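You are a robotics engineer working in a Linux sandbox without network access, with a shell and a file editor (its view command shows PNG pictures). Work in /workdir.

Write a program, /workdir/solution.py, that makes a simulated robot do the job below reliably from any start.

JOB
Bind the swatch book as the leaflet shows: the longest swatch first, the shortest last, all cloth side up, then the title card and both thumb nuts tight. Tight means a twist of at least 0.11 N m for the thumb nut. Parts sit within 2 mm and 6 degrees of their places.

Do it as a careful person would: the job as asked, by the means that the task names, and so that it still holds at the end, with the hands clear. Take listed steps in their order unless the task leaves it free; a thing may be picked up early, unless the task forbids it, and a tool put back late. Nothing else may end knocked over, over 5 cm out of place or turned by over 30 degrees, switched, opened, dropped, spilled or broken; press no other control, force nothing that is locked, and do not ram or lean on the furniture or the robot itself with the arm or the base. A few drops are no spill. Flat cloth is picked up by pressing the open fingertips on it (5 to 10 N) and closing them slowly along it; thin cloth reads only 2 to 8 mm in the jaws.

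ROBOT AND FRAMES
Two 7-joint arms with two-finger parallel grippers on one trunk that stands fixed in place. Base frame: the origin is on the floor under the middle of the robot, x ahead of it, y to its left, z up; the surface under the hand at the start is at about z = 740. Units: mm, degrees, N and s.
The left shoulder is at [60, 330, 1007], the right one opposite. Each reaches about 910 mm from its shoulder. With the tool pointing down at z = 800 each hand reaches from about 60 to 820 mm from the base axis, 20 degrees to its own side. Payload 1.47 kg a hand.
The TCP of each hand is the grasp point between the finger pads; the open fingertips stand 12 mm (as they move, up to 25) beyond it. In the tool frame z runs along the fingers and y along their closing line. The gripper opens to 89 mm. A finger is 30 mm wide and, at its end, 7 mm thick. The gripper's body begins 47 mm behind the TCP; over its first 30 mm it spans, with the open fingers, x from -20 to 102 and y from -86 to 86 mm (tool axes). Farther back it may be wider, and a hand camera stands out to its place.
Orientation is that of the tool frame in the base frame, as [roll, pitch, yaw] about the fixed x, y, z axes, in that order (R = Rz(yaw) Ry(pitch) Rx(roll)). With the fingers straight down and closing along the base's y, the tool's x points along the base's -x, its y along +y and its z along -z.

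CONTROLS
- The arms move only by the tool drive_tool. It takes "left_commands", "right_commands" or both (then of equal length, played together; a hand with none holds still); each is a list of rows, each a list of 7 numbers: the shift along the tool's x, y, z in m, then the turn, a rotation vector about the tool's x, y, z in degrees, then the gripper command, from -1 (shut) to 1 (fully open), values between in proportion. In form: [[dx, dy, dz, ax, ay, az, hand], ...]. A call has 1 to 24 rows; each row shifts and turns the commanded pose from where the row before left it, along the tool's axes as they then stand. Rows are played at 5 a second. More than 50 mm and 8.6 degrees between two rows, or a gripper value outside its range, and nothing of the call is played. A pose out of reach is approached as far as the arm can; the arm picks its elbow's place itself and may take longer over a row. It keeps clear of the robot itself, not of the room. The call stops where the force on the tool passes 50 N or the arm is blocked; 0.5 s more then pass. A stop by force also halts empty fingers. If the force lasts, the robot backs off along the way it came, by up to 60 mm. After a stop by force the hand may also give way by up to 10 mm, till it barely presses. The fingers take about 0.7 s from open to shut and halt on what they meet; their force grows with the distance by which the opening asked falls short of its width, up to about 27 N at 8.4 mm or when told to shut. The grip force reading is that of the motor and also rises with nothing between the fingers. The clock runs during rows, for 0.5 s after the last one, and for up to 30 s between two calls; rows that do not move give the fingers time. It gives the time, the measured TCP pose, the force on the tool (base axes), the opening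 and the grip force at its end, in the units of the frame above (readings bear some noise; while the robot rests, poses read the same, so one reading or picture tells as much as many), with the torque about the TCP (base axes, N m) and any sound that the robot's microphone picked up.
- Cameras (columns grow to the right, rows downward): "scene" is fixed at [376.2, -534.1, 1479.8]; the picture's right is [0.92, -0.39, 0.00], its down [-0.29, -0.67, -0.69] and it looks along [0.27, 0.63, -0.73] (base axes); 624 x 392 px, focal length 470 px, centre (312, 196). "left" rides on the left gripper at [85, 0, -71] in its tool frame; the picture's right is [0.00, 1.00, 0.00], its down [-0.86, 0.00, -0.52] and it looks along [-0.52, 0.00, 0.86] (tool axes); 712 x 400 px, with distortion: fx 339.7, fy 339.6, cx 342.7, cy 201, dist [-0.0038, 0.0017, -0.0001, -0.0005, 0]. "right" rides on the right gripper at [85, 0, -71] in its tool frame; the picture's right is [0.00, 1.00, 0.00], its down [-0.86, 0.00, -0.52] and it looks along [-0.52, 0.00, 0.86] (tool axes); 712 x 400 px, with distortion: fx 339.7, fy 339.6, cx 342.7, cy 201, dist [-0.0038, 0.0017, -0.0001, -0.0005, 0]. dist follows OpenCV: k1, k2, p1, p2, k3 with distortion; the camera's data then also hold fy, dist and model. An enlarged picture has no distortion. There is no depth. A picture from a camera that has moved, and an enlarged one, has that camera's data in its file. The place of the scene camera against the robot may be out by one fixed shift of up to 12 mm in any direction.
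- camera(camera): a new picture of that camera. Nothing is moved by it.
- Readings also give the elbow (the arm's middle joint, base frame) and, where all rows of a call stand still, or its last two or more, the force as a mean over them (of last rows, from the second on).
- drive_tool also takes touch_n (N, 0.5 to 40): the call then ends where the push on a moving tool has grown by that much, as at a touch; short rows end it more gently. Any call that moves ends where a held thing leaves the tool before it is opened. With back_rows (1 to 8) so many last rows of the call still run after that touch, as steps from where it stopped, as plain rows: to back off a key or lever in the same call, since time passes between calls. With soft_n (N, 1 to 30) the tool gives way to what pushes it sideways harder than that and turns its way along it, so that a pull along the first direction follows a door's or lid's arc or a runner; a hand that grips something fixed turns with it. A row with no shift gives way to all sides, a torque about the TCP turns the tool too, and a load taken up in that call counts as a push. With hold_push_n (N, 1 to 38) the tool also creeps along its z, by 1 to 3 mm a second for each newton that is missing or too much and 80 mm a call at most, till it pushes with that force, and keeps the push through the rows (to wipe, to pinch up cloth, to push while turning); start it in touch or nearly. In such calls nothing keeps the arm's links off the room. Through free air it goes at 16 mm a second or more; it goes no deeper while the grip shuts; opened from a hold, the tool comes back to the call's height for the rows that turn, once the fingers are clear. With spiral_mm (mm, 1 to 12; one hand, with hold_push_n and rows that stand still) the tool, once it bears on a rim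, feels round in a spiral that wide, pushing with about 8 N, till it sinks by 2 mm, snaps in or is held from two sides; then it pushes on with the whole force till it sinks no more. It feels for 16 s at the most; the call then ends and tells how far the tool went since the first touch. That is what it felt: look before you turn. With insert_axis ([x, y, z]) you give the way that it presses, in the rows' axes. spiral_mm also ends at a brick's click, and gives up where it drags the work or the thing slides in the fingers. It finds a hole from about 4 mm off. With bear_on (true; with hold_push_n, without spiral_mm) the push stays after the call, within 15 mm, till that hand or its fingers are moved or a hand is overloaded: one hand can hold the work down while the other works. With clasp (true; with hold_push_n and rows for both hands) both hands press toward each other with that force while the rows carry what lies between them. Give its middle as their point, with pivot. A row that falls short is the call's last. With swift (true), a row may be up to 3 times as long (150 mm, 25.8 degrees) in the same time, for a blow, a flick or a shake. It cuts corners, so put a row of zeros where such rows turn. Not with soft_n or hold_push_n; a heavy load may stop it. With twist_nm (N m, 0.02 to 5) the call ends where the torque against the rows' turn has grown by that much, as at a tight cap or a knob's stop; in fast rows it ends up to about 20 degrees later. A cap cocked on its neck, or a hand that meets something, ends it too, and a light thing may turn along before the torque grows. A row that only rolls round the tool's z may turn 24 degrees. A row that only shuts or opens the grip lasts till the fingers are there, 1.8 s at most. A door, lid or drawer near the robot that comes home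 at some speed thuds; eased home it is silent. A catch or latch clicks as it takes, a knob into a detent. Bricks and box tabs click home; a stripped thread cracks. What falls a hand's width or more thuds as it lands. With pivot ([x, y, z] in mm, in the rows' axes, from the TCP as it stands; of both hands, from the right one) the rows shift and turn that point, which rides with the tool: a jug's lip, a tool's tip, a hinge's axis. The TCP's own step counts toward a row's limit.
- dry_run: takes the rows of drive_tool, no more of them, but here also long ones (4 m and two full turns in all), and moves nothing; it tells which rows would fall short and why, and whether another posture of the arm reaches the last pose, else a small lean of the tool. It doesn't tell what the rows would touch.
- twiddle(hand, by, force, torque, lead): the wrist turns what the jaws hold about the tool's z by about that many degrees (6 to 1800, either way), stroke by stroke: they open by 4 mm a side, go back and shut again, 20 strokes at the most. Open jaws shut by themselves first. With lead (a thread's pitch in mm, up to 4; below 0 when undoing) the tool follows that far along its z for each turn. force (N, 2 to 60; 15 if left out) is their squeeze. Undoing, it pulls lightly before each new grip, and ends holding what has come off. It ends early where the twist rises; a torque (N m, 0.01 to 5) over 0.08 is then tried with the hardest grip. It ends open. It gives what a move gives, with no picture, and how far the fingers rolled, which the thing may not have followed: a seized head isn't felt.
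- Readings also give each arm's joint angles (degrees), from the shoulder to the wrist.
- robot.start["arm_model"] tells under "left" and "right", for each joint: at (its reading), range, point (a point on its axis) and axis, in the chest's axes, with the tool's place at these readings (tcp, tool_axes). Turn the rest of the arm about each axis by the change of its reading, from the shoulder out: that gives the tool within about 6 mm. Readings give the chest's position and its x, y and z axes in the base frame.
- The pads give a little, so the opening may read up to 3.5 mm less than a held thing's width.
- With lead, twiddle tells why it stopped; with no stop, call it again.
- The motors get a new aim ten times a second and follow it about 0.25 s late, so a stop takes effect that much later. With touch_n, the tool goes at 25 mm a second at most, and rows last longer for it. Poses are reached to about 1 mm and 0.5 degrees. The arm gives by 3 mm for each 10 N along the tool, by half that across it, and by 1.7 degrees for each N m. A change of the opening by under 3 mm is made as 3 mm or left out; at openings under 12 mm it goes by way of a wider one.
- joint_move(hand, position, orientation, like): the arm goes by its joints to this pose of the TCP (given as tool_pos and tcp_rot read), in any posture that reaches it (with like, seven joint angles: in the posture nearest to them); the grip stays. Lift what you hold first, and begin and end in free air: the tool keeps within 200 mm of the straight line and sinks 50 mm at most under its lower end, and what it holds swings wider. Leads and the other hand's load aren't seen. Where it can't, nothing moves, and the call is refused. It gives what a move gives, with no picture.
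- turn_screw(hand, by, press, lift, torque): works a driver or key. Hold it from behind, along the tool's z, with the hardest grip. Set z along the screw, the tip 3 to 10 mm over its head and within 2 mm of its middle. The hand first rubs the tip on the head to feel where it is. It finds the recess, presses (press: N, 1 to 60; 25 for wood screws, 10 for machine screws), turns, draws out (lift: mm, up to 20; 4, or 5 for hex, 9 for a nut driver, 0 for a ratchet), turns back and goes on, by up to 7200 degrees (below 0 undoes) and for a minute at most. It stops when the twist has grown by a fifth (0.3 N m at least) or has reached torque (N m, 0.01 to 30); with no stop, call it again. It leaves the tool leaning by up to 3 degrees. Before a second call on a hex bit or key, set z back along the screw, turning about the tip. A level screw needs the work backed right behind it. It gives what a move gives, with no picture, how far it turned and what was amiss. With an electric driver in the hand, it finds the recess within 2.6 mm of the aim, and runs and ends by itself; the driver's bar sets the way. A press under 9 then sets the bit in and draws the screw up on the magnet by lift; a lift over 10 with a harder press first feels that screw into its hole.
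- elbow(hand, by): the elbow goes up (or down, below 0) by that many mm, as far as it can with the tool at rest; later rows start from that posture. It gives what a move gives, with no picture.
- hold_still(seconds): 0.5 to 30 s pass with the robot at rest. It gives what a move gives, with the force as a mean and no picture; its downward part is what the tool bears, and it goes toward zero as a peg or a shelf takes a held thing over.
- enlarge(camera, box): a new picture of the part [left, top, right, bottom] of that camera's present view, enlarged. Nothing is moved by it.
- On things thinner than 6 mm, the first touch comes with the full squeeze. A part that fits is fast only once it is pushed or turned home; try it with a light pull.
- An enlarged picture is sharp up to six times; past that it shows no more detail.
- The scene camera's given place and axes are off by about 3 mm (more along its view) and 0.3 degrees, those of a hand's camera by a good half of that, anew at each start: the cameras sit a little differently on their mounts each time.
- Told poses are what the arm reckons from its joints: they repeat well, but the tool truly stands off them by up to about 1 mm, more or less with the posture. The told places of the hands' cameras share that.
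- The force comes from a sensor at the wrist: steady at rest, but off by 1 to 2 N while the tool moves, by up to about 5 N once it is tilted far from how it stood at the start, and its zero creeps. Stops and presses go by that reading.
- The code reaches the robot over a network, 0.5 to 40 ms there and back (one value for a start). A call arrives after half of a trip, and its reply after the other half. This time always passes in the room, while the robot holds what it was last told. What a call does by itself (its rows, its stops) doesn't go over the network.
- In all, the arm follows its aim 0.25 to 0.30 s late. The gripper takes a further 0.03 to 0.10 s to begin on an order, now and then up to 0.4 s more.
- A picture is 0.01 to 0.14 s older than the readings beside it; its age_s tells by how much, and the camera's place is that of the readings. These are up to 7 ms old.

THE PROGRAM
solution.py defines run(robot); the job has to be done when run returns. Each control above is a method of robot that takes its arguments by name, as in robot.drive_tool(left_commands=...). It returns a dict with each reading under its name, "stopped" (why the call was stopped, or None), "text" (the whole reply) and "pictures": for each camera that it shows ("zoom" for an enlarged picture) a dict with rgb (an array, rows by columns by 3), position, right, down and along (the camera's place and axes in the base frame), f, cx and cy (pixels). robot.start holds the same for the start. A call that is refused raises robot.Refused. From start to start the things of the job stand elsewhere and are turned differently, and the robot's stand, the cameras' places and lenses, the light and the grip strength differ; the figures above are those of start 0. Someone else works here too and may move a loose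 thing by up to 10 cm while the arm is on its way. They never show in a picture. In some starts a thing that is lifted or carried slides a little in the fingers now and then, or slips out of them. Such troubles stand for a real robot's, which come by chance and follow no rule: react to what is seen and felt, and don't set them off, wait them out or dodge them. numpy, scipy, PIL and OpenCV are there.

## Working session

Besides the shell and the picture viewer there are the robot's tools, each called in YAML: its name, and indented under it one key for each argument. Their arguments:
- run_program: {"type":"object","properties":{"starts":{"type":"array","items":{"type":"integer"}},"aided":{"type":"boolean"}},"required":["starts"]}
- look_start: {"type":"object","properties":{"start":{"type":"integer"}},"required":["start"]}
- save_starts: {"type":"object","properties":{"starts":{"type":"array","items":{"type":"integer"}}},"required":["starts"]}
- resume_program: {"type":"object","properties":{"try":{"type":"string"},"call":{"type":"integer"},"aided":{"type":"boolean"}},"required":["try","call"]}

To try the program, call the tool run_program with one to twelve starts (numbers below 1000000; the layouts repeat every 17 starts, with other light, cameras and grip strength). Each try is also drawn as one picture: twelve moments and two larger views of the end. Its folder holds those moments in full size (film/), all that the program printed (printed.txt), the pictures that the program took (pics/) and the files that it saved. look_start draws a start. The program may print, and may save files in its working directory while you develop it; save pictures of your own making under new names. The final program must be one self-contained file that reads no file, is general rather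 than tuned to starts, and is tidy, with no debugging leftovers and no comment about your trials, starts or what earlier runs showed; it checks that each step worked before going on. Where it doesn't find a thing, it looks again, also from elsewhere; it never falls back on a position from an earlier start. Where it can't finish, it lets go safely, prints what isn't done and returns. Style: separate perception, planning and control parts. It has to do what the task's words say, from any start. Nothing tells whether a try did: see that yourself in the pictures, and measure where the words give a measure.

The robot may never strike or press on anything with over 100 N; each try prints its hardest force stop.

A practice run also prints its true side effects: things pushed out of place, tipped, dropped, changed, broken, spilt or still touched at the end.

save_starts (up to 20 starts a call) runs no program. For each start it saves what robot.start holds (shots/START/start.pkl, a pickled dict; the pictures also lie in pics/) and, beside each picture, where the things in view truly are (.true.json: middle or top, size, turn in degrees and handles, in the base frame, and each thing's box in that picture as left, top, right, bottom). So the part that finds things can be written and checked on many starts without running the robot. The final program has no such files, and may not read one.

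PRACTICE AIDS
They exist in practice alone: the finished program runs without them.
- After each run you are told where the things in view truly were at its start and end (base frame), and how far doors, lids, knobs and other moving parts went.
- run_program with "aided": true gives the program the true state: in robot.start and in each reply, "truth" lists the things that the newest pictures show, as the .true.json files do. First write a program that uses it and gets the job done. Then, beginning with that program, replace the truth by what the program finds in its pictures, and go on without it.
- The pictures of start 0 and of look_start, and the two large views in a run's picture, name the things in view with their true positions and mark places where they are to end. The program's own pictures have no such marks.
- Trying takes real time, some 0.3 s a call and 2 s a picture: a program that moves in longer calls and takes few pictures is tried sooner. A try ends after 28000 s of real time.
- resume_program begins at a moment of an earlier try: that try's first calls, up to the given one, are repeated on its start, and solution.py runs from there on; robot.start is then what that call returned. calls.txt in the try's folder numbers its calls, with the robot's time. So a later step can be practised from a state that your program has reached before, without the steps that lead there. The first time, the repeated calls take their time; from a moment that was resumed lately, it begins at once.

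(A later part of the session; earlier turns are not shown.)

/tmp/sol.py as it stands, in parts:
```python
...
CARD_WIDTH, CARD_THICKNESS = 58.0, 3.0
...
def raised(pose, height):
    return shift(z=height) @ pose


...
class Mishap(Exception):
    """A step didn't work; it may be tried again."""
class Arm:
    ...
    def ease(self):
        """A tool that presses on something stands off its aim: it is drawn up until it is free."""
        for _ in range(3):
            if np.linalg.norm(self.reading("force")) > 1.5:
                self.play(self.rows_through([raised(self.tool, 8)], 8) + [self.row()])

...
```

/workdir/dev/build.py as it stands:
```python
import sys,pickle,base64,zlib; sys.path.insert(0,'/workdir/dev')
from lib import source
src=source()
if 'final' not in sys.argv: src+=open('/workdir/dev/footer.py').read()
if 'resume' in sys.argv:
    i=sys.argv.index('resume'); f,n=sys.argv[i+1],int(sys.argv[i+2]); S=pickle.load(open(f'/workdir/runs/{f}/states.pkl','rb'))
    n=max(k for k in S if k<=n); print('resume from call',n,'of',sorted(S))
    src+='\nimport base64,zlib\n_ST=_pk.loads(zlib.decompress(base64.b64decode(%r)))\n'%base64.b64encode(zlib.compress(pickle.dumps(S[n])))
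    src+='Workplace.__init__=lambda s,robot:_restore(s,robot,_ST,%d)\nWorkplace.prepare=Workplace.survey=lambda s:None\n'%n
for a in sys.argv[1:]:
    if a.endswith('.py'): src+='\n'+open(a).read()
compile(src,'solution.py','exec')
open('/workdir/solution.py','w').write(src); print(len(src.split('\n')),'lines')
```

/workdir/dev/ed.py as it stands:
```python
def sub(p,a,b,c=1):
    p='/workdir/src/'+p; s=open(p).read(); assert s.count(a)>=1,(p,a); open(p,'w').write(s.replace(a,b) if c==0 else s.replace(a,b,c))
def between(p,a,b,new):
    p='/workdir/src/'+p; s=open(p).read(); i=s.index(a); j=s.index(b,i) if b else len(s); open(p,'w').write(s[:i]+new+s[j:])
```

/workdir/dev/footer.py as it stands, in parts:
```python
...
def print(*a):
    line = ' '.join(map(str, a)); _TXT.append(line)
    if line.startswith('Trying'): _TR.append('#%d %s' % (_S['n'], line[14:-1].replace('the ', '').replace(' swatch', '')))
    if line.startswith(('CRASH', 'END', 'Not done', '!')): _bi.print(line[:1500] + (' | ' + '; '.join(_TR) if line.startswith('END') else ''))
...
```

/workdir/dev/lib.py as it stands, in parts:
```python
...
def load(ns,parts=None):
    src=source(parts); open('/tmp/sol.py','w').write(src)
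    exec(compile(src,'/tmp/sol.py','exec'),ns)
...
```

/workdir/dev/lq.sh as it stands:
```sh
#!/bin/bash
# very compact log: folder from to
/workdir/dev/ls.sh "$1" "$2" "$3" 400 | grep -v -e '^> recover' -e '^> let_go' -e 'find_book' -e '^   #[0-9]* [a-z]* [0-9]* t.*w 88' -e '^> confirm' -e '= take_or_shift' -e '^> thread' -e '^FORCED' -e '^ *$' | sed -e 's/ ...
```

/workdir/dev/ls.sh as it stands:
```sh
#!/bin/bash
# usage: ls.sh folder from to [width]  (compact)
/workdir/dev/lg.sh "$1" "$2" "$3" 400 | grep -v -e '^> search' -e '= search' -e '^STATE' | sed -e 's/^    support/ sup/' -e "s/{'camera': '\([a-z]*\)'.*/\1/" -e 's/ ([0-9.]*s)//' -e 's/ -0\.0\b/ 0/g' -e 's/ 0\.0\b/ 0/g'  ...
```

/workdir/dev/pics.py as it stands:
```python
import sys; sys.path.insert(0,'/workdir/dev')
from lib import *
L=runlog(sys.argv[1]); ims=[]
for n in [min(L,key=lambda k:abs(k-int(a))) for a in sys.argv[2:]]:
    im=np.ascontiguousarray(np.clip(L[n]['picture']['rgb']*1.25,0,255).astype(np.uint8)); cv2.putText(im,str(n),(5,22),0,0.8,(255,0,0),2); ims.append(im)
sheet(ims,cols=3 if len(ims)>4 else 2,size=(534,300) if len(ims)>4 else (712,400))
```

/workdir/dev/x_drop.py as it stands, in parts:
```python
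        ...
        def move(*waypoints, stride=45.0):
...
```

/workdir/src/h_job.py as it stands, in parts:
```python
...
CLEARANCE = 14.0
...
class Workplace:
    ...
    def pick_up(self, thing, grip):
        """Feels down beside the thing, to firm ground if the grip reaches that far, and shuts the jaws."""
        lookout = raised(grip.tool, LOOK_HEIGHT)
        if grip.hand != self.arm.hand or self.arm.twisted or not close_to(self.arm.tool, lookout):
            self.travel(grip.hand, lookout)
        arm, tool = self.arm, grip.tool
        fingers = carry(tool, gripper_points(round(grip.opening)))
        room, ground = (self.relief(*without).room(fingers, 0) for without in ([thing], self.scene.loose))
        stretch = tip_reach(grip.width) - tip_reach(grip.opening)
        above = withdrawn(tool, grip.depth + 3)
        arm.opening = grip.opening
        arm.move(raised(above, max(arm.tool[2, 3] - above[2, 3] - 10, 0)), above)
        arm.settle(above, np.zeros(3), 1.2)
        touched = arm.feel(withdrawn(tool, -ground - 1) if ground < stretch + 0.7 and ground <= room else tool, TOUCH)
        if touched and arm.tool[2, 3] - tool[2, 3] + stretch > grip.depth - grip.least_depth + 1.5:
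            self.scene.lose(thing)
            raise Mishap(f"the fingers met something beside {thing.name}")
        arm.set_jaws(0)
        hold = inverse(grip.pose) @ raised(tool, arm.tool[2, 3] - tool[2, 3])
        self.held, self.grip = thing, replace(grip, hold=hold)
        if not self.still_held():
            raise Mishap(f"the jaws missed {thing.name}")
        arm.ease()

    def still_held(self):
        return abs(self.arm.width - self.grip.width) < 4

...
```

```bash
cd /workdir && python - <<'E'
import sys; sys.path.insert(0,'/workdir/dev')
from ed import *
sub('h_job.py','''        if not self.still_held():
            raise Mishap(f"the jaws missed {thing.name}")
        arm.ease()
''','''        if not self.still_held():
            if arm.width < CARD_THICKNESS:                 # empty jaws rise before they open, or they would push
                arm.move(raised(arm.tool, CLEARANCE))
            raise Mishap(f"the jaws missed {thing.name}")
        arm.ease()
''')
E
rm -rf /tmp/src_027 && cp -r src /tmp/src_027; python dev/build.py dev/x_drop.py
```

```text
2097 lines
```

run_program:
  starts: [1,3,4,7,10,11]
  aided: true

```text
start 1: the program ran to its end; ended at 1032 s after 467 calls; force stops 0; side effects: none; picture: runs/028_start1/film.png
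truly, at the start (base frame, mm): red swatch middle [584.0, -68.0, 758.0], turned -88.0 degrees; green swatch middle [592.0, 426.0, 758.0], turned -91.0 degrees; cream swatch middle [590.0, 244.0, 758.0], turned -89.0 degrees; blue swatch middle [578.0, -247.0, 758.0], turned -88.0 degrees; yellow swatch middle [576.0, 25.0, 758.0], turned -91.0 degrees; purple swatch middle [574.0, 514.0, 758.0], turned -89.0 degrees; teal swatch middle [572.0, -157.0, 758.0], turned -88.0 degrees; orange swatch middle [525.0, 335.0, 758.0], turned -91.0 degrees; pink swatch middle [663.0, 334.0, 758.0], turned -89.0 degrees; title card middle [712.0, 24.0, 758.0], turned -90.0 degrees; thumb nut middle [800.0, -172.0, 747.0], turned -8.0 degrees; thumb nut middle [716.0, -60.0, 756.0], turned -53.0 degrees; book back middle [578.0, 134.0, 770.0], turned -90.0 degrees; swatch work board middle [609.0, 134.0, 748.0], turned -90.0 degrees
truly, at the end (base frame, mm): red swatch middle [579.0, 135.0, 754.0], turned -90.0 degrees; green swatch middle [587.0, 133.0, 757.0], turned -89.0 degrees; cream swatch middle [595.0, 134.0, 760.0], turned -90.0 degrees; blue swatch middle [603.0, 134.0, 763.0], turned -90.0 degrees; yellow swatch middle [611.0, 134.0, 766.0], turned -90.0 degrees; purple swatch middle [619.0, 134.0, 769.0], turned -90.0 degrees; teal swatch middle [626.0, 135.0, 772.0], turned -90.0 degrees; orange swatch middle [634.0, 135.0, 775.0], turned -90.0 degrees; pink swatch middle [643.0, 135.0, 778.0], turned -90.0 degrees; title card middle [651.0, 135.0, 781.0], turned -89.0 degrees; thumb nut middle [663.0, 152.0, 790.0], turned -37.0 degrees; thumb nut middle [664.0, 116.0, 790.0], turned -90.0 degrees
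END 467 calls | #64 DROP 166; #117 DROP 134; #148 DROP 118; #199 DROP 86 ; #231 86 mm is no longer where it was; #281 DROP 70 ; #294 DROP 70 ; #302 70 mm is no longer where it was; #358 DROP ; #380 DROP ; #430 left hand lost its load

start 3: the program ran to its end; ended at 1588 s after 750 calls; force stops 0; side effects: none; picture: runs/028_start3/film.png
truly, at the start (base frame, mm): red swatch middle [584.0, -18.0, 758.0], turned -88.0 degrees; green swatch middle [592.0, 476.0, 758.0], turned -91.0 degrees; cream swatch middle [590.0, 294.0, 758.0], turned -89.0 degrees; blue swatch middle [578.0, -197.0, 758.0], turned -88.0 degrees; yellow swatch middle [576.0, 75.0, 758.0], turned -91.0 degrees; purple swatch middle [574.0, 564.0, 758.0], turned -89.0 degrees; teal swatch middle [572.0, -107.0, 758.0], turned -88.0 degrees; orange swatch middle [525.0, 385.0, 758.0], turned -91.0 degrees; pink swatch middle [663.0, 384.0, 758.0], turned -89.0 degrees; title card middle [712.0, 74.0, 758.0], turned -90.0 degrees; thumb nut middle [709.0, 177.0, 756.0], turned -79.0 degrees; thumb nut middle [730.0, -141.0, 756.0], turned 28.0 degrees; book back middle [578.0, 184.0, 770.0], turned -90.0 degrees; swatch work board middle [609.0, 184.0, 748.0], turned -90.0 degrees
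truly, at the end (base frame, mm): red swatch middle [578.0, 186.0, 754.0], turned -90.0 degrees; green swatch middle [587.0, 186.0, 757.0], turned -91.0 degrees; cream swatch middle [595.0, 184.0, 760.0], turned -90.0 degrees; blue swatch middle [603.0, 184.0, 763.0], turned -90.0 degrees; yellow swatch middle [610.0, 185.0, 766.0], turned -90.0 degrees; purple swatch middle [618.0, 184.0, 769.0], turned -90.0 degrees; teal swatch middle [626.0, 185.0, 772.0], turned -90.0 degrees; orange swatch middle [635.0, 184.0, 775.0], turned -89.0 degrees; pink swatch middle [642.0, 185.0, 778.0], turned -90.0 degrees; title card middle [651.0, 185.0, 781.0], turned -89.0 degrees; thumb nut middle [663.0, 166.0, 790.0], turned -77.0 degrees; thumb nut middle [663.0, 202.0, 790.0], turned 60.0 degrees
END 750 calls | #30 left hand lost its load; #74 DROP 166; #104 DROP 150; #119 150 mm stuck on its way; #128 jaws missed 150 mm; #143 150 mm stuck on its way; #154 150 mm stuck on its way; #162 jaws missed 150 mm; #175 jaws missed 150 mm; #201 DROP 150; #240 DROP 134; #333 DROP tit; #347 DROP tit; #379 title card is no longer where it was; #419 title card doesn't lie on stack; #455 right hand lost its load; #470 DROP ; #484 jaws missed a thumb nut; #510 a thumb nut is no longer where it was; #523 a thumb nut is no longer where it was; #527 a thumb nut is no longer where it was; #589 no hand brings a thumb nut to posts; #652 no hand brings a thumb nut to posts; #703 fingers met something beside a thumb nut

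start 4: the program ran to its end; ended at 310 s after 200 calls; force stops 0; side effects: none; picture: runs/028_start4/film.png
truly, at the start (base frame, mm): red swatch middle [584.0, -18.0, 758.0], turned -88.0 degrees; green swatch middle [592.0, 476.0, 758.0], turned -91.0 degrees; cream swatch middle [590.0, 294.0, 758.0], turned -89.0 degrees; blue swatch middle [578.0, -197.0, 758.0], turned -88.0 degrees; yellow swatch middle [576.0, 75.0, 758.0], turned -91.0 degrees; purple swatch middle [574.0, 564.0, 758.0], turned -89.0 degrees; teal swatch middle [572.0, -107.0, 758.0], turned -88.0 degrees; orange swatch middle [525.0, 385.0, 758.0], turned -91.0 degrees; pink swatch middle [663.0, 384.0, 758.0], turned -89.0 degrees; title card middle [712.0, 74.0, 758.0], turned -90.0 degrees; thumb nut middle [653.0, -118.0, 756.0], turned 166.0 degrees; thumb nut middle [667.0, -293.0, 747.0], turned 70.0 degrees; book back middle [578.0, 184.0, 770.0], turned -90.0 degrees; swatch work board middle [609.0, 184.0, 748.0], turned -90.0 degrees; swatch book leaflet middle [873.0, 170.0, 873.0], turned -90.0 degrees
truly, at the end (base frame, mm): red swatch middle [556.0, 151.0, 758.0], turned -99.0 degrees; green swatch middle [594.0, 475.0, 755.0], turned -90.0 degrees; cream swatch middle [592.0, 252.0, 758.0], turned -89.0 degrees; blue swatch middle [576.0, -241.0, 758.0], turned -89.0 degrees; yellow swatch middle [577.0, 32.0, 758.0], turned -91.0 degrees; purple swatch middle [595.0, 518.0, 760.0], turned -94.0 degrees; teal swatch middle [571.0, -150.0, 758.0], turned -89.0 degrees; orange swatch middle [537.0, 360.0, 756.0], turned -130.0 degrees; pink swatch middle [665.0, 337.0, 758.0], turned -90.0 degrees; title card middle [713.0, 30.0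, 758.0], turned -90.0 degrees; thumb nut middle [652.0, -162.0, 756.0], turned 166.0 degrees; thumb nut middle [666.0, -298.0, 747.0], turned 58.0 degrees
Not done, because the fingers met something beside the 182 mm swatch. Left to do: bind the 182 mm swatch, bind the 166 mm swatch, bind the 150 mm swatch, bind the 134 mm swatch, bind the 118 mm swatch, bind the 102 mm swatch, bind the 86 mm swatch, bind the 70 mm swatch, bind the title card, make the right nut tight, make the left nut tight.
END 200 calls | #31 DROP 198; #62 DROP 182; #77 DROP 182; #98 182 mm slipped out of jaws; #115 posts don't show; #128 posts don't show; #140 182 mm is no longer where it was; #149 fingers met something beside 182 mm; #160 fingers met something beside 182 mm; #170 fingers met something beside 182 mm; #180 fingers met something beside 182 mm; #189 fingers met something beside 182 mm; #198 fingers met something beside 182 mm

start 7: the program ran to its end; ended at 734 s after 311 calls; force stops 0; side effects: none; picture: runs/028_start7/film.png
truly, at the start (base frame, mm): red swatch middle [634.0, -18.0, 758.0], turned -88.0 degrees; green swatch middle [642.0, 476.0, 758.0], turned -91.0 degrees; cream swatch middle [640.0, 294.0, 758.0], turned -89.0 degrees; blue swatch middle [628.0, -197.0, 758.0], turned -88.0 degrees; yellow swatch middle [626.0, 75.0, 758.0], turned -91.0 degrees; purple swatch middle [624.0, 564.0, 758.0], turned -89.0 degrees; teal swatch middle [622.0, -107.0, 758.0], turned -88.0 degrees; orange swatch middle [575.0, 385.0, 758.0], turned -91.0 degrees; pink swatch middle [713.0, 384.0, 758.0], turned -89.0 degrees; title card middle [762.0, 74.0, 758.0], turned -90.0 degrees; thumb nut middle [480.0, 20.0, 748.0], turned 96.0 degrees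; thumb nut middle [769.0, -86.0, 756.0], turned 36.0 degrees; book back middle [628.0, 184.0, 770.0], turned -90.0 degrees; swatch work board middle [659.0, 184.0, 748.0], turned -90.0 degrees
truly, at the end (base frame, mm): red swatch middle [628.0, 184.0, 754.0], turned -90.0 degrees; green swatch middle [636.0, 185.0, 757.0], turned -90.0 degrees; pink swatch middle [692.0, 184.0, 778.0], turned -89.0 degrees; title card middle [702.0, 184.0, 781.0], turned -89.0 degrees; thumb nut middle [714.0, 202.0, 790.0], turned -64.0 degrees; thumb nut middle [714.0, 166.0, 790.0], turned -11.0 degrees
END 311 calls | #75 DROP 150; #164 DROP 70 ; #179 70 mm stuck on its way

start 10: the program ran to its end; ended at 1076 s after 472 calls; force stops 0; side effects: none; picture: runs/028_start10/film.png
truly, at the start (base frame, mm): red swatch middle [584.0, -18.0, 758.0], turned -88.0 degrees; green swatch middle [592.0, 476.0, 758.0], turned -91.0 degrees; cream swatch middle [590.0, 294.0, 758.0], turned -89.0 degrees; blue swatch middle [578.0, -197.0, 758.0], turned -88.0 degrees; yellow swatch middle [576.0, 75.0, 758.0], turned -91.0 degrees; purple swatch middle [574.0, 564.0, 758.0], turned -89.0 degrees; teal swatch middle [572.0, -107.0, 758.0], turned -88.0 degrees; orange swatch middle [525.0, 385.0, 758.0], turned -91.0 degrees; pink swatch middle [663.0, 384.0, 758.0], turned -89.0 degrees; title card middle [712.0, 74.0, 758.0], turned -90.0 degrees; thumb nut middle [639.0, -120.0, 756.0], turned -89.0 degrees; thumb nut middle [765.0, -160.0, 756.0], turned -10.0 degrees; book back middle [578.0, 184.0, 770.0], turned -90.0 degrees; swatch work board middle [609.0, 184.0, 748.0], turned -90.0 degrees
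truly, at the end (base frame, mm): pink swatch middle [642.0, 184.0, 778.0], turned -90.0 degrees; title card middle [651.0, 185.0, 781.0], turned -89.0 degrees; thumb nut middle [663.0, 166.0, 790.0], turned -91.0 degrees; thumb nut middle [663.0, 202.0, 790.0], turned -24.0 degrees
END 472 calls | #73 DROP 150; #87 DROP 150; #111 right hand fell short of its aim; #133 fingers met something beside 150 mm; #164 134 mm is no longer where it was; #190 DROP 118; #203 DROP 118; #233 DROP 102; #276 DROP 70 ; #291 70 mm stuck on its way; #302 70 mm stuck on its way; #312 DROP 70 ; #380 DROP ; #414 DROP ; #427 DROP

start 11: the program ran to its end; ended at 813 s after 447 calls; force stops 0; side effects: none; picture: runs/028_start11/film.png
truly, at the start (base frame, mm): red swatch middle [584.0, -18.0, 758.0], turned -88.0 degrees; green swatch middle [592.0, 476.0, 758.0], turned -91.0 degrees; cream swatch middle [590.0, 294.0, 758.0], turned -89.0 degrees; blue swatch middle [578.0, -197.0, 758.0], turned -88.0 degrees; yellow swatch middle [576.0, 75.0, 758.0], turned -91.0 degrees; purple swatch middle [574.0, 564.0, 758.0], turned -89.0 degrees; teal swatch middle [572.0, -107.0, 758.0], turned -88.0 degrees; orange swatch middle [525.0, 385.0, 758.0], turned -91.0 degrees; pink swatch middle [663.0, 384.0, 758.0], turned -89.0 degrees; title card middle [712.0, 74.0, 758.0], turned -90.0 degrees; thumb nut middle [747.0, -141.0, 756.0], turned -70.0 degrees; thumb nut middle [817.0, -147.0, 747.0], turned -62.0 degrees; book back middle [578.0, 184.0, 770.0], turned -90.0 degrees; swatch work board middle [609.0, 184.0, 748.0], turned -90.0 degrees
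truly, at the end (base frame, mm): red swatch middle [579.0, 183.0, 754.0], turned -89.0 degrees; green swatch middle [586.0, 183.0, 757.0], turned -89.0 degrees; cream swatch middle [595.0, 183.0, 760.0], turned -89.0 degrees; blue swatch middle [603.0, 184.0, 763.0], turned -90.0 degrees; yellow swatch middle [611.0, 184.0, 766.0], turned -90.0 degrees; purple swatch middle [618.0, 183.0, 769.0], turned -89.0 degrees; teal swatch middle [627.0, 184.0, 772.0], turned -90.0 degrees; orange swatch middle [635.0, 183.0, 775.0], turned -88.0 degrees; pink swatch middle [643.0, 184.0, 778.0], turned -89.0 degrees; title card middle [652.0, 184.0, 781.0], turned -89.0 degrees; thumb nut middle [664.0, 167.0, 790.0], turned -111.0 degrees
Not done, because there is no room to take a thumb nut. Left to do: make the left nut tight.
END 447 calls | #31 DROP 198; #63 DROP 182; #116 DROP 150; #131 150 mm stuck on its way; #150 DROP 150; #213 DROP 102; #243 DROP 86 ; #318 DROP ; #335 a thumb nut is no longer where it was; #379 there is no room to take a thumb nut; #385 there is no room to take a thumb nut; #391 there is no room to take a thumb nut; #397 there is no room to take a thumb nut; #403 there is no room to take a thumb nut; #409 a thumb nut is no longer where it was; #415 there is no room to take a thumb nut; #421 there is no room to take a thumb nut; #427 there is no room to take a thumb nut; #433 a thumb nut is no longer where it was; #439 a thumb nut is no longer where it was; #445 there is no room to take a thumb nut
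```

```bash
cd /workdir && python dev/build.py && dev/lq.sh 028_start4 24 130 200
```

```text
2073 lines
#24 pic SCENE table 740.2 <663.6 184.4 790.7|0.0 0 0.1> <775.6 170.5 740.2|-0.0 -63.0 0.1>
SCENE Card(198 <668.9 -15.6 760.2|0.0 0 1.5>)
SCENE Card(182 <668.9 474.3 760.2|0.0 0 -1.0>)
SCENE Card(166 <659.2 294.2 760.2|0.0 0 0.6>)
SCENE Card(150 <639.1 -195.4 760.2|0.0 0 1.5>)
SCENE Card(134 <629.2 74.1 760.2|0.0 0 -0.9>)
SCENE Card(118 <618.9 564.3 760.2|0.0 0 0.7>)
SCENE Card(102 <609.2 -105.3 760.2|0.0 0 1.5>)
SCENE Card(86 <554.4 384.1 760.2|0.0 0 -0.8>)
SCENE Card(70 <684.1 384.2 760.2|0.0 0 0.6>)
SCENE Card(52 <725.2 73.5 760.2|0.0 0 0.7>)
SCENE Nut(<653.3 -117.2 756.0|-0.2 -0.2 0> L1.05)
SCENE Nut(<666.9 -292.6 747.0|-0.1 0 0> L1.01)
> bind Card(198 <668.9 -15.6 760.2|0.0 0 1.5>)
> take Card(198
#26 pic   = loc 9 -> <668.7 -15.6 760.0|0.4 -0.8 1.4> sup 1.00
  = settled <668.8 -15.6 760.2|0.0 0 1.4>
> pick Grip(left tool<635.5 -16.4 774.1|180.0 -6.0 1.4> d9.0 o72 c0.4 goal<648.6 184.4 790.7|0.0 0 0.1>)
#27 L 3 [635.2 -16.2 786.2] [-179.9 -5.7 1.5] F [0.0 0.4 0.1] w 72.0  
#28 L feel6 [636.5 -16.6 774.6] [179.8 -6.1 1.5] F [0.0 0.1 -0.1] w 72.0  
#29 L 2 [636.5 -16.6 774.7] [179.8 -6.1 1.5] F [-0.2 0.4 0.5] w 57.9  
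#30 L 4 [603.8 50.0 799.2] [-180.0 -6.0 1.3] F [0.0 0.1 0.4] w 70.1  
#31 L 2 [603.7 49.9 799.0] [180.0 -5.9 1.2] F [0.1 0.1 0.2] w 0  
Trying again: DROP 198.
#32 L 2 [603.7 49.9 799.0] [180.0 -5.9 1.2] F [0.0 0.3 0.2] w 71.5  
#33 L 2 [603.9 50.8 838.8] [180.0 -6.0 1.3] F [-0.1 0.4 0.2] w 71.5  
#35 pic   = loc 5 -> <665.0 184.3 790.5|0.0 -0.1 0> sup 1.00
> bind Card(198 <636.9 50.6 784.5|0.0 0.1 1.2>)
#37 pic > take Card(198
#39 pic   = loc 9 -> <641.0 -12.1 753.1|0.2 2.1 2.6> sup 1.00
  = settled <641.0 -12.1 753.0|0.0 3.0 2.6>
> pick Grip(left tool<592.5 -14.2 771.4|-180.0 -3.0 2.6> d6.9 o72 c3.7 goal<648.6 184.4 790.7|0.0 0 0.1>)
#40 L 3 [592.7 -14.0 781.2] [-180.0 -2.9 2.6] F [0.2 0.2 0.3] w 72.0  
#41 L feel6 [592.7 -14.1 767.9] [180.0 -2.8 2.6] F [-0.1 0.1 1.9] w 72.0  
#42 L 2 [593.1 -13.9 771.5] [-180.0 -2.9 2.6] F [0.0 1.3 6.7] w 57.9  
#43 L 2 [592.1 -13.9 775.3] [-180.0 -2.9 2.6] F [-0.5 0.3 -0.1] w 57.9  
#44 L 9 [586.6 184.7 818.8] [180.0 -6.0 0.1] F [0.1 0.1 -0.1] w 57.9  
#45 pic   = loc 8 -> <635.3 184.8 803.2|-0.5 -1.1 0.4> sup 0.95
  = loc 5 -> <663.9 184.5 790.7|0.0 0 0> sup 0.93
#46 L 2 [615.1 184.2 817.6] [-180.0 -6.0 -0.4] F [-0.3 0.4 0] w 57.9  
#47 L 2 [615.8 184.8 813.1] [-180.0 -6.0 -0.4] F [-0.1 0.4 0.1] w 57.9  
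#48 L 2 [614.2 184.8 813.2] [-180.0 -6.0 -0.4] F [-0.2 0.3 -0.2] w 57.9  
#49 L 2 [615.7 185.0 814.1] [180.0 -6.0 0.1] F [-0.2 0.1 0] w 57.9  
#50 L 2 [615.6 185.2 813.1] [-180.0 -6.0 -0.4] F [-0.3 0.3 0.2] w 57.9  
#51 L feel12 [614.7 184.6 779.0] [-180.0 -6.0 -0.4] F [-0.1 0.2 -0.1] w 57.9  
#52 pic   = loc 3 -> <663.4 184.2 762.8|0.9 1.1 -0.6> sup 0.88
  = thread  -> True
#53 L 2 [614.8 184.6 779.1] [-180.0 -6.0 -0.4] F [-0.2 0.2 0.2] w 72.0  
#54 L 2 [614.5 185.1 819.7] [-180.0 -6.1 -0.4] F [-0.4 0.2 0] w 72.0  
#55 pic   = loc 3 -> <663.6 184.5 756.1|-0.1 0.7 -0.3> sup 1.00
> bind Card(182 <668.9 474.3 760.2|0.0 0 -1.0>)
> take Card(182
#57 pic   = loc 9 -> <668.9 474.4 760.2|0.5 -1.3 -1.2> sup 1.00
  = settled <668.9 474.4 760.2|0.0 0 -1.2>
> pick Grip(left tool<635.6 475.1 774.1|180.0 -6.0 -1.2> d9.0 o72 c0.4 goal<648.9 184.5 790.7|0.0 0 0>)
#58 L 3 [635.4 474.8 785.4] [-180.0 -6.0 -1.4] F [0.2 0.3 0] w 72.0  
#59 L feel6 [635.7 475.7 775.3] [-180.0 -6.0 -1.4] F [-0.3 0.4 0] w 72.0  
#60 L 2 [635.8 475.8 775.5] [180.0 -6.0 -1.0] F [0.0 0.2 0.2] w 57.9  
#61 L 11 [603.2 185.3 793.1] [-179.8 -6.0 -0.3] F [-0.1 0.6 -0.1] w 70.1  
#62 L 2 [602.6 183.9 792.7] [-179.9 -6.0 0] F [-0.1 0.1 0.2] w 0  
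Trying again: DROP 182.
#63 L 2 [602.6 183.8 792.7] [-179.9 -6.0 0] F [-0.2 0 0.3] w 72.0  
#64 L 2 [602.4 184.0 833.0] [-180.0 -6.0 0] F [0.0 0.2 0] w 72.0  
#66 pic   = loc 5 -> <664.6 184.6 790.5|0.0 -0.1 0> sup 0.75
> bind Card(182 <635.9 183.9 777.4|0.1 0 0>)
#68 pic > take Card(182
#70 pic   = loc 9 -> <637.7 247.5 759.2|6.6 1.1 -0.8> sup 1.00
  = settled <638.0 247.5 760.3|7.5 0.2 -0.9>
> pick Grip(left tool<485.2 249.9 778.4|-180.0 -9.8 -0.9> d2.5 o66 c21.1 goal<668.9 474.3 760.2|0.0 0 -1.0>)
#72 L 3 [484.9 250.6 783.6] [-179.9 -9.7 -1.1] F [-0.2 0.4 0.2] w 65.9  
#73 L feel6 [485.1 249.7 776.3] [180.0 -9.8 -1.1] F [-0.8 0.7 2.8] w 65.9  
#74 L 2 [485.9 248.2 777.4] [179.7 -9.8 -1.2] F [-1.6 -1.4 5.8] w 57.9  
#75 L 2 [485.0 249.9 783.4] [180.0 -9.7 -1.1] F [-0.2 0.2 0] w 57.9  
> put_down <668.9 474.3 760.2|0.0 0 -1.0>
#76 L 8 [515.5 477.9 797.7] [172.4 -9.8 0.3] F [-0.2 0.5 0.5] w 69.6  
#77 L 2 [516.1 478.8 798.2] [172.4 -9.8 0.3] F [0.0 0.4 0.4] w 0  
Trying again: DROP 182.
#78 L 2 [515.6 479.1 798.2] [172.4 -9.8 0.3] F [-0.1 0.3 0.3] w 65.3  
#79 L 2 [515.1 479.0 838.6] [172.4 -9.8 0.3] F [-0.3 0.4 0.2] w 65.3  
#81 pic   = loc 5 -> <664.8 184.3 790.5|0.0 -0.1 0> sup 0.98
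> bind Card(182 <668.9 473.9 781.5|-0.0 0.1 -1.0>)
#83 pic > take Card(182
#85 pic   = loc 9 -> <659.2 411.8 759.1|-10.1 1.6 -3.3> sup 0.98
  = settled <659.0 411.8 757.7|-8.5 -0.4 -3.0>
> pick Grip(left tool<609.7 415.4 774.6|176.5 -6.4 -2.6> d3.1 o66 c12.5 goal<648.9 184.5 790.7|0.0 0 0>)
#86 L 3 [609.5 415.4 780.7] [176.5 -6.7 -2.7] F [-0.1 0.3 0.2] w 65.9  
#87 L feel6 [610.2 415.4 772.6] [176.4 -6.1 -2.6] F [-0.6 0 1.2] w 65.9  
#88 L 2 [610.6 417.1 774.3] [176.5 -6.1 -2.2] F [0.4 2.2 3.5] w 57.9  
#89 L 2 [610.0 416.0 779.4] [176.4 -5.9 -2.3] F [-0.6 0.2 0] w 57.9  
#90 L 12 [585.7 182.7 819.3] [-174.8 -6.2 -0.8] F [-0.3 0.5 -0.2] w 57.9  
#91 pic   = loc 8 -> <634.5 185.3 803.4|-2.0 -1.2 0.8> sup 0.97
  = loc 5 -> <663.6 184.3 790.7|-0.0 0 0> sup 0.93
#92 L 2 [615.8 181.8 819.3] [-172.9 -5.1 -1.5] F [0.0 0.4 -0.1] w 57.9  
#93 L 2 [614.9 182.3 815.5] [-172.6 -4.7 -2.0] F [0.0 0.2 0] w 57.9  
#94 L 2 [615.1 181.2 814.3] [-172.9 -5.1 -2.0] F [-0.2 0.4 0.2] w 57.9  
#95 L 2 [615.8 182.0 814.4] [-172.9 -5.1 -1.5] F [-0.1 0.5 0.1] w 57.9  
#96 L 2 [614.6 181.4 814.2] [-173.1 -4.4 -2.0] F [0.0 0.3 -0.1] w 57.9  
#97 L 2 [615.4 181.4 815.1] [-172.8 -5.3 -1.8] F [0.0 0.2 -0.1] w 57.9  
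#98 L feel12 [616.2 177.0 810.0] [-171.8 -5.1 -3.0] F [0.3 0.9 8.3] w 18.9 STOP row 6 (left hand): the held thing left the tool
Trying again: the 182 mm swatch slipped out of the jaws.
#99 L 2 [616.2 176.9 810.3] [-171.8 -5.2 -3.2] F [-0.1 0.3 0.1] w 65.6  
#100 L 2 [614.4 178.5 843.8] [-172.6 -4.7 -2.1] F [0.0 0.3 0.1] w 65.6  
#101 L 2 [616.1 176.4 850.6] [-171.8 -5.4 -3.3] F [-0.2 0.3 0] w 65.6  
#103 pic   = loc 5 -> None sup 0.75
  = loc 2 -> <665.2 184.6 790.6|0.0 -0.1 -0.1> sup 0.75
> bind Card(182 <664.7 178.9 793.4|1.0 -0.2 -1.2>)
#105 pic   = loc 3 -> None sup 0.35
#107 pic > take Card(182
#109 pic   = loc 9 -> <660.6 187.0 786.4|-21.9 -7.4 -10.4> sup 0.98
  = settled AS SEEN
> pick Grip(left tool<629.7 195.6 791.8|163.1 -7.4 -10.4> d9.0 o72 c1.2 goal<648.6 184.3 790.7|0.0 0 0>)
#110 L 3 [630.2 198.4 803.2] [163.3 -7.4 -10.4] F [-0.1 0.1 0.3] w 71.5  
#111 L feel6 [629.9 196.0 792.8] [163.3 -7.4 -10.4] F [-0.1 0.1 0.4] w 71.5  
#112 L 2 [630.2 196.2 793.2] [163.4 -7.5 -10.4] F [-0.1 0 2.6] w 57.9  
#113 L 2 [629.8 196.1 799.8] [163.2 -7.4 -10.4] F [0.0 0.1 -0.6] w 57.9  
#114 L 7 [604.8 183.1 815.1] [-175.1 0.1 0] F [-0.1 0.3 -0.6] w 57.9  
#115 pic   = loc 8 -> <635.0 184.1 803.0|0.5 -0.6 -0.4> sup 0.83
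  = loc 5 -> None sup 0.27
Trying again: the posts don't show.
> put_down <668.9 474.3 760.2|0.0 0 -1.0>
#116 L 13 [638.3 473.7 788.7] [-175.0 -0.1 -0.9] F [-0.2 0.3 0] w 57.6  
#117 L feel3 [638.6 473.5 787.1] [-175.0 0.5 -0.9] F [-0.3 0.5 0.2] w 57.6 STOP row 3 
#118 L 2 [638.5 473.5 787.1] [-175.2 0 -0.8] F [0.1 0.4 0.3] w 72.0  
#119 L 2 [638.6 473.2 828.0] [-175.2 0 -0.9] F [0.0 0.2 0.2] w 72.0  
#121 pic   = loc 5 -> None sup 0.62
  = loc 2 -> <664.7 184.5 790.7|0.0 0 -0.1> sup 0.62
> bind Card(182 <668.9 474.3 760.2|0.0 0 -1.0>)
> take Card(182
#123 pic   = loc 9 -> <670.1 473.6 759.9|0.8 -1.1 -1.8> sup 1.00
  = settled <670.2 473.6 760.2|0.0 0 -1.8>
> pick Grip(left tool<636.9 474.7 774.1|180.0 -6.0 -1.8> d9.0 o72 c0.4 goal<648.6 184.3 790.7|0.0 0 0>)
#124 L 3 [637.1 474.6 785.5] [-179.9 -6.0 -1.8] F [-0.2 0.4 0.1] w 72.0  
#125 L feel6 [636.8 474.5 774.9] [-179.9 -6.0 -1.7] F [0.2 0.4 0.4] w 72.0  
#126 L 2 [636.7 474.4 775.0] [-179.9 -6.0 -1.8] F [0.1 0.3 0.6] w 57.9  
#127 L 13 [603.3 184.4 818.2] [179.9 -6.1 0] F [-0.1 0.5 0.2] w 57.9  
#128 pic   = loc 8 -> <636.5 184.1 803.0|-0.0 -0.4 -0.2> sup 0.90
  = loc 5 -> None sup 0.11
Trying again: the posts don't show.
> put_down <668.9 474.3 760.2|0.0 0 -1.0>
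#129 L 12 [634.8 475.0 788.2] [179.9 -5.9 -0.9] F [0.2 -0.1 0] w 57.9  
#130 L feel3 [635.9 475.4 785.1] [180.0 -5.9 -0.9] F [0.2 -0.1 0.2] w 57.9 STOP row 4 
```

```bash
cd /workdir && python dev/pics.py 028_start4 91 103 109 115 121 128 && python - <<'E'
import pickle
L=pickle.load(open('/workdir/runs/028_start4/log.pkl','rb'))
for n,h,p,r,c,t in L:
    if n in (91,103,109,115,121,128,134,140,147) and t:
        print(n,[(x['name'],x['centre'],x['yaw'],x['tilt']) for x in t if x['name'].split()[0] in ('book','red','green','swatch')])
E
dev/lq.sh 028_start4 130 162 200
```

```text
91 [('red swatch', [579.0, 186.0, 754.0], -91.0, 0), ('green swatch', [558.0, 184.0, 802.0], -89.0, 4), ('book back', [578.0, 184.0, 770.0], -90.0, 0), ('swatch work board', [609.0, 184.0, 748.0], -90.0, 0), ('swatch book leaflet', [873.0, 170.0, 873.0], -90.0, 0)]
103 [('red swatch', [579.0, 185.0, 754.0], -90.0, 0), ('green swatch', [585.0, 200.0, 774.0], -104.0, 23), ('book back', [578.0, 184.0, 770.0], -90.0, 0), ('swatch work board', [609.0, 184.0, 748.0], -90.0, 0), ('swatch book leaflet', [873.0, 170.0, 873.0], -90.0, 0)]
109 [('red swatch', [579.0, 185.0, 754.0], -90.0, 0), ('green swatch', [585.0, 200.0, 774.0], -104.0, 23), ('swatch work board', [609.0, 184.0, 748.0], -90.0, 0), ('book back', [578.0, 184.0, 770.0], -90.0, 0), ('swatch book leaflet', [873.0, 170.0, 873.0], -90.0, 0)]
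115 [('red swatch', [554.0, 177.0, 771.0], -78.0, 22), ('green swatch', [558.0, 185.0, 801.0], -90.0, 1), ('book back', [554.0, 171.0, 785.0], -77.0, 22), ('swatch work board', [609.0, 184.0, 748.0], -90.0, 0), ('swatch book leaflet', [873.0, 170.0, 873.0], -90.0, 0)]
121 [('red swatch', [559.0, 234.0, 758.0], -81.0, 4), ('green swatch', [593.0, 476.0, 758.0], -92.0, 0), ('book back', [558.0, 233.0, 773.0], -80.0, 4), ('swatch work board', [609.0, 184.0, 748.0], -90.0, 0), ('swatch book leaflet', [873.0, 170.0, 873.0], -90.0, 0)]
128 [('red swatch', [558.0, 148.0, 758.0], -95.0, 3), ('green swatch', [560.0, 184.0, 802.0], -90.0, 1), ('book back', [558.0, 149.0, 774.0], -95.0, 3), ('swatch work board', [611.0, 141.0, 748.0], -90.0, 0), ('swatch book leaflet', [873.0, 170.0, 873.0], -90.0, 0)]
134 [('red swatch', [556.0, 151.0, 758.0], -99.0, 0), ('green swatch', [594.0, 475.0, 755.0], -90.0, 10), ('book back', [555.0, 153.0, 774.0], -100.0, 0), ('swatch work board', [611.0, 141.0, 748.0], -90.0, 0), ('swatch book leaflet', [873.0, 170.0, 873.0], -90.0, 0)]
140 [('red swatch', [556.0, 151.0, 758.0], -99.0, 0), ('green swatch', [594.0, 475.0, 755.0], -90.0, 10), ('book back', [555.0, 153.0, 774.0], -100.0, 0), ('swatch work board', [611.0, 141.0, 748.0], -90.0, 0), ('swatch book leaflet', [873.0, 170.0, 873.0], -90.0, 0)]
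#130 L feel3 [635.9 475.4 785.1] [180.0 -5.9 -0.9] F [0.2 -0.1 0.2] w 57.9 STOP row 4 
#131 L 2 [636.0 475.3 785.2] [180.0 -5.9 -0.9] F [-0.2 0.1 0.3] w 71.5  
#132 L 2 [635.5 475.2 825.4] [180.0 -6.0 -0.9] F [-0.1 0.3 0.2] w 72.0  
#134 pic   = loc 5 -> None sup 0.67
  = loc 2 -> None sup 0.27
#136 pic   = loc 5 -> <666.3 141.1 790.9|0.0 0 -0.7> sup 0.76
#138 pic   = loc 9 -> None sup 0.25
> bind Card(182 <674.8 431.1 760.4|0.0 0 -1.7>)
> take Card(182
#140 pic   = loc 9 -> None sup 0.52
Trying again: the 182 mm swatch is no longer where it was.
#142 pic   = loc 5 -> None sup 0.68
  = loc 2 -> <666.5 140.1 790.8|-0.0 0 -0.6> sup 0.67
> bind Card(182 <674.8 431.1 760.4|0.0 0 -1.7>)
#144 pic > take Card(182
#146 pic   = loc 9 -> <670.7 474.1 757.3|9.7 -1.2 -0.6> sup 0.98
  = settled <671.2 474.1 758.7|12.5 0 -0.4>
> pick Grip(left tool<500.2 475.4 771.0|-180.0 0 -0.4> d3.0 o63 c15.8 goal<674.8 431.1 760.4|0.0 0 -1.7>)
#148 L 3 [500.7 475.5 777.2] [179.7 0 -0.4] F [0.4 1.0 2.4] w 62.7  
#149 L feel6 [500.4 475.0 777.1] [179.4 -0.1 -0.5] F [-0.5 1.0 2.1] w 62.7 STOP row 3 
Trying again: the fingers met something beside the 182 mm swatch.
#152 pic   = loc 5 -> None sup 0.68
  = loc 2 -> <666.2 140.1 790.8|-0.0 0 -0.6> sup 0.67
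> bind Card(182 <671.2 474.1 758.7|12.5 0 -0.4>)
#154 pic > take Card(182
#156 pic   = loc 9 -> <671.2 474.1 757.4|9.8 -0.9 -0.6> sup 0.98
  = settled <671.6 474.1 758.7|12.5 0 -0.4>
> pick Grip(left tool<500.6 475.3 771.0|-180.0 0 -0.4> d3.0 o63 c15.8 goal<674.8 431.1 760.4|0.0 0 -1.7>)
#158 L 3 [500.9 476.9 777.6] [-179.7 -0.2 -0.1] F [0.2 0.8 3.0] w 62.7  
#159 L 2 [500.9 474.6 777.2] [179.8 0 -0.6] F [0.6 1.0 2.3] w 62.7  
#160 L feel6 [500.7 474.4 777.1] [179.5 -0.1 -0.7] F [-0.7 1.3 2.2] w 62.7 STOP row 3 
Trying again: the fingers met something beside the 182 mm swatch.
```

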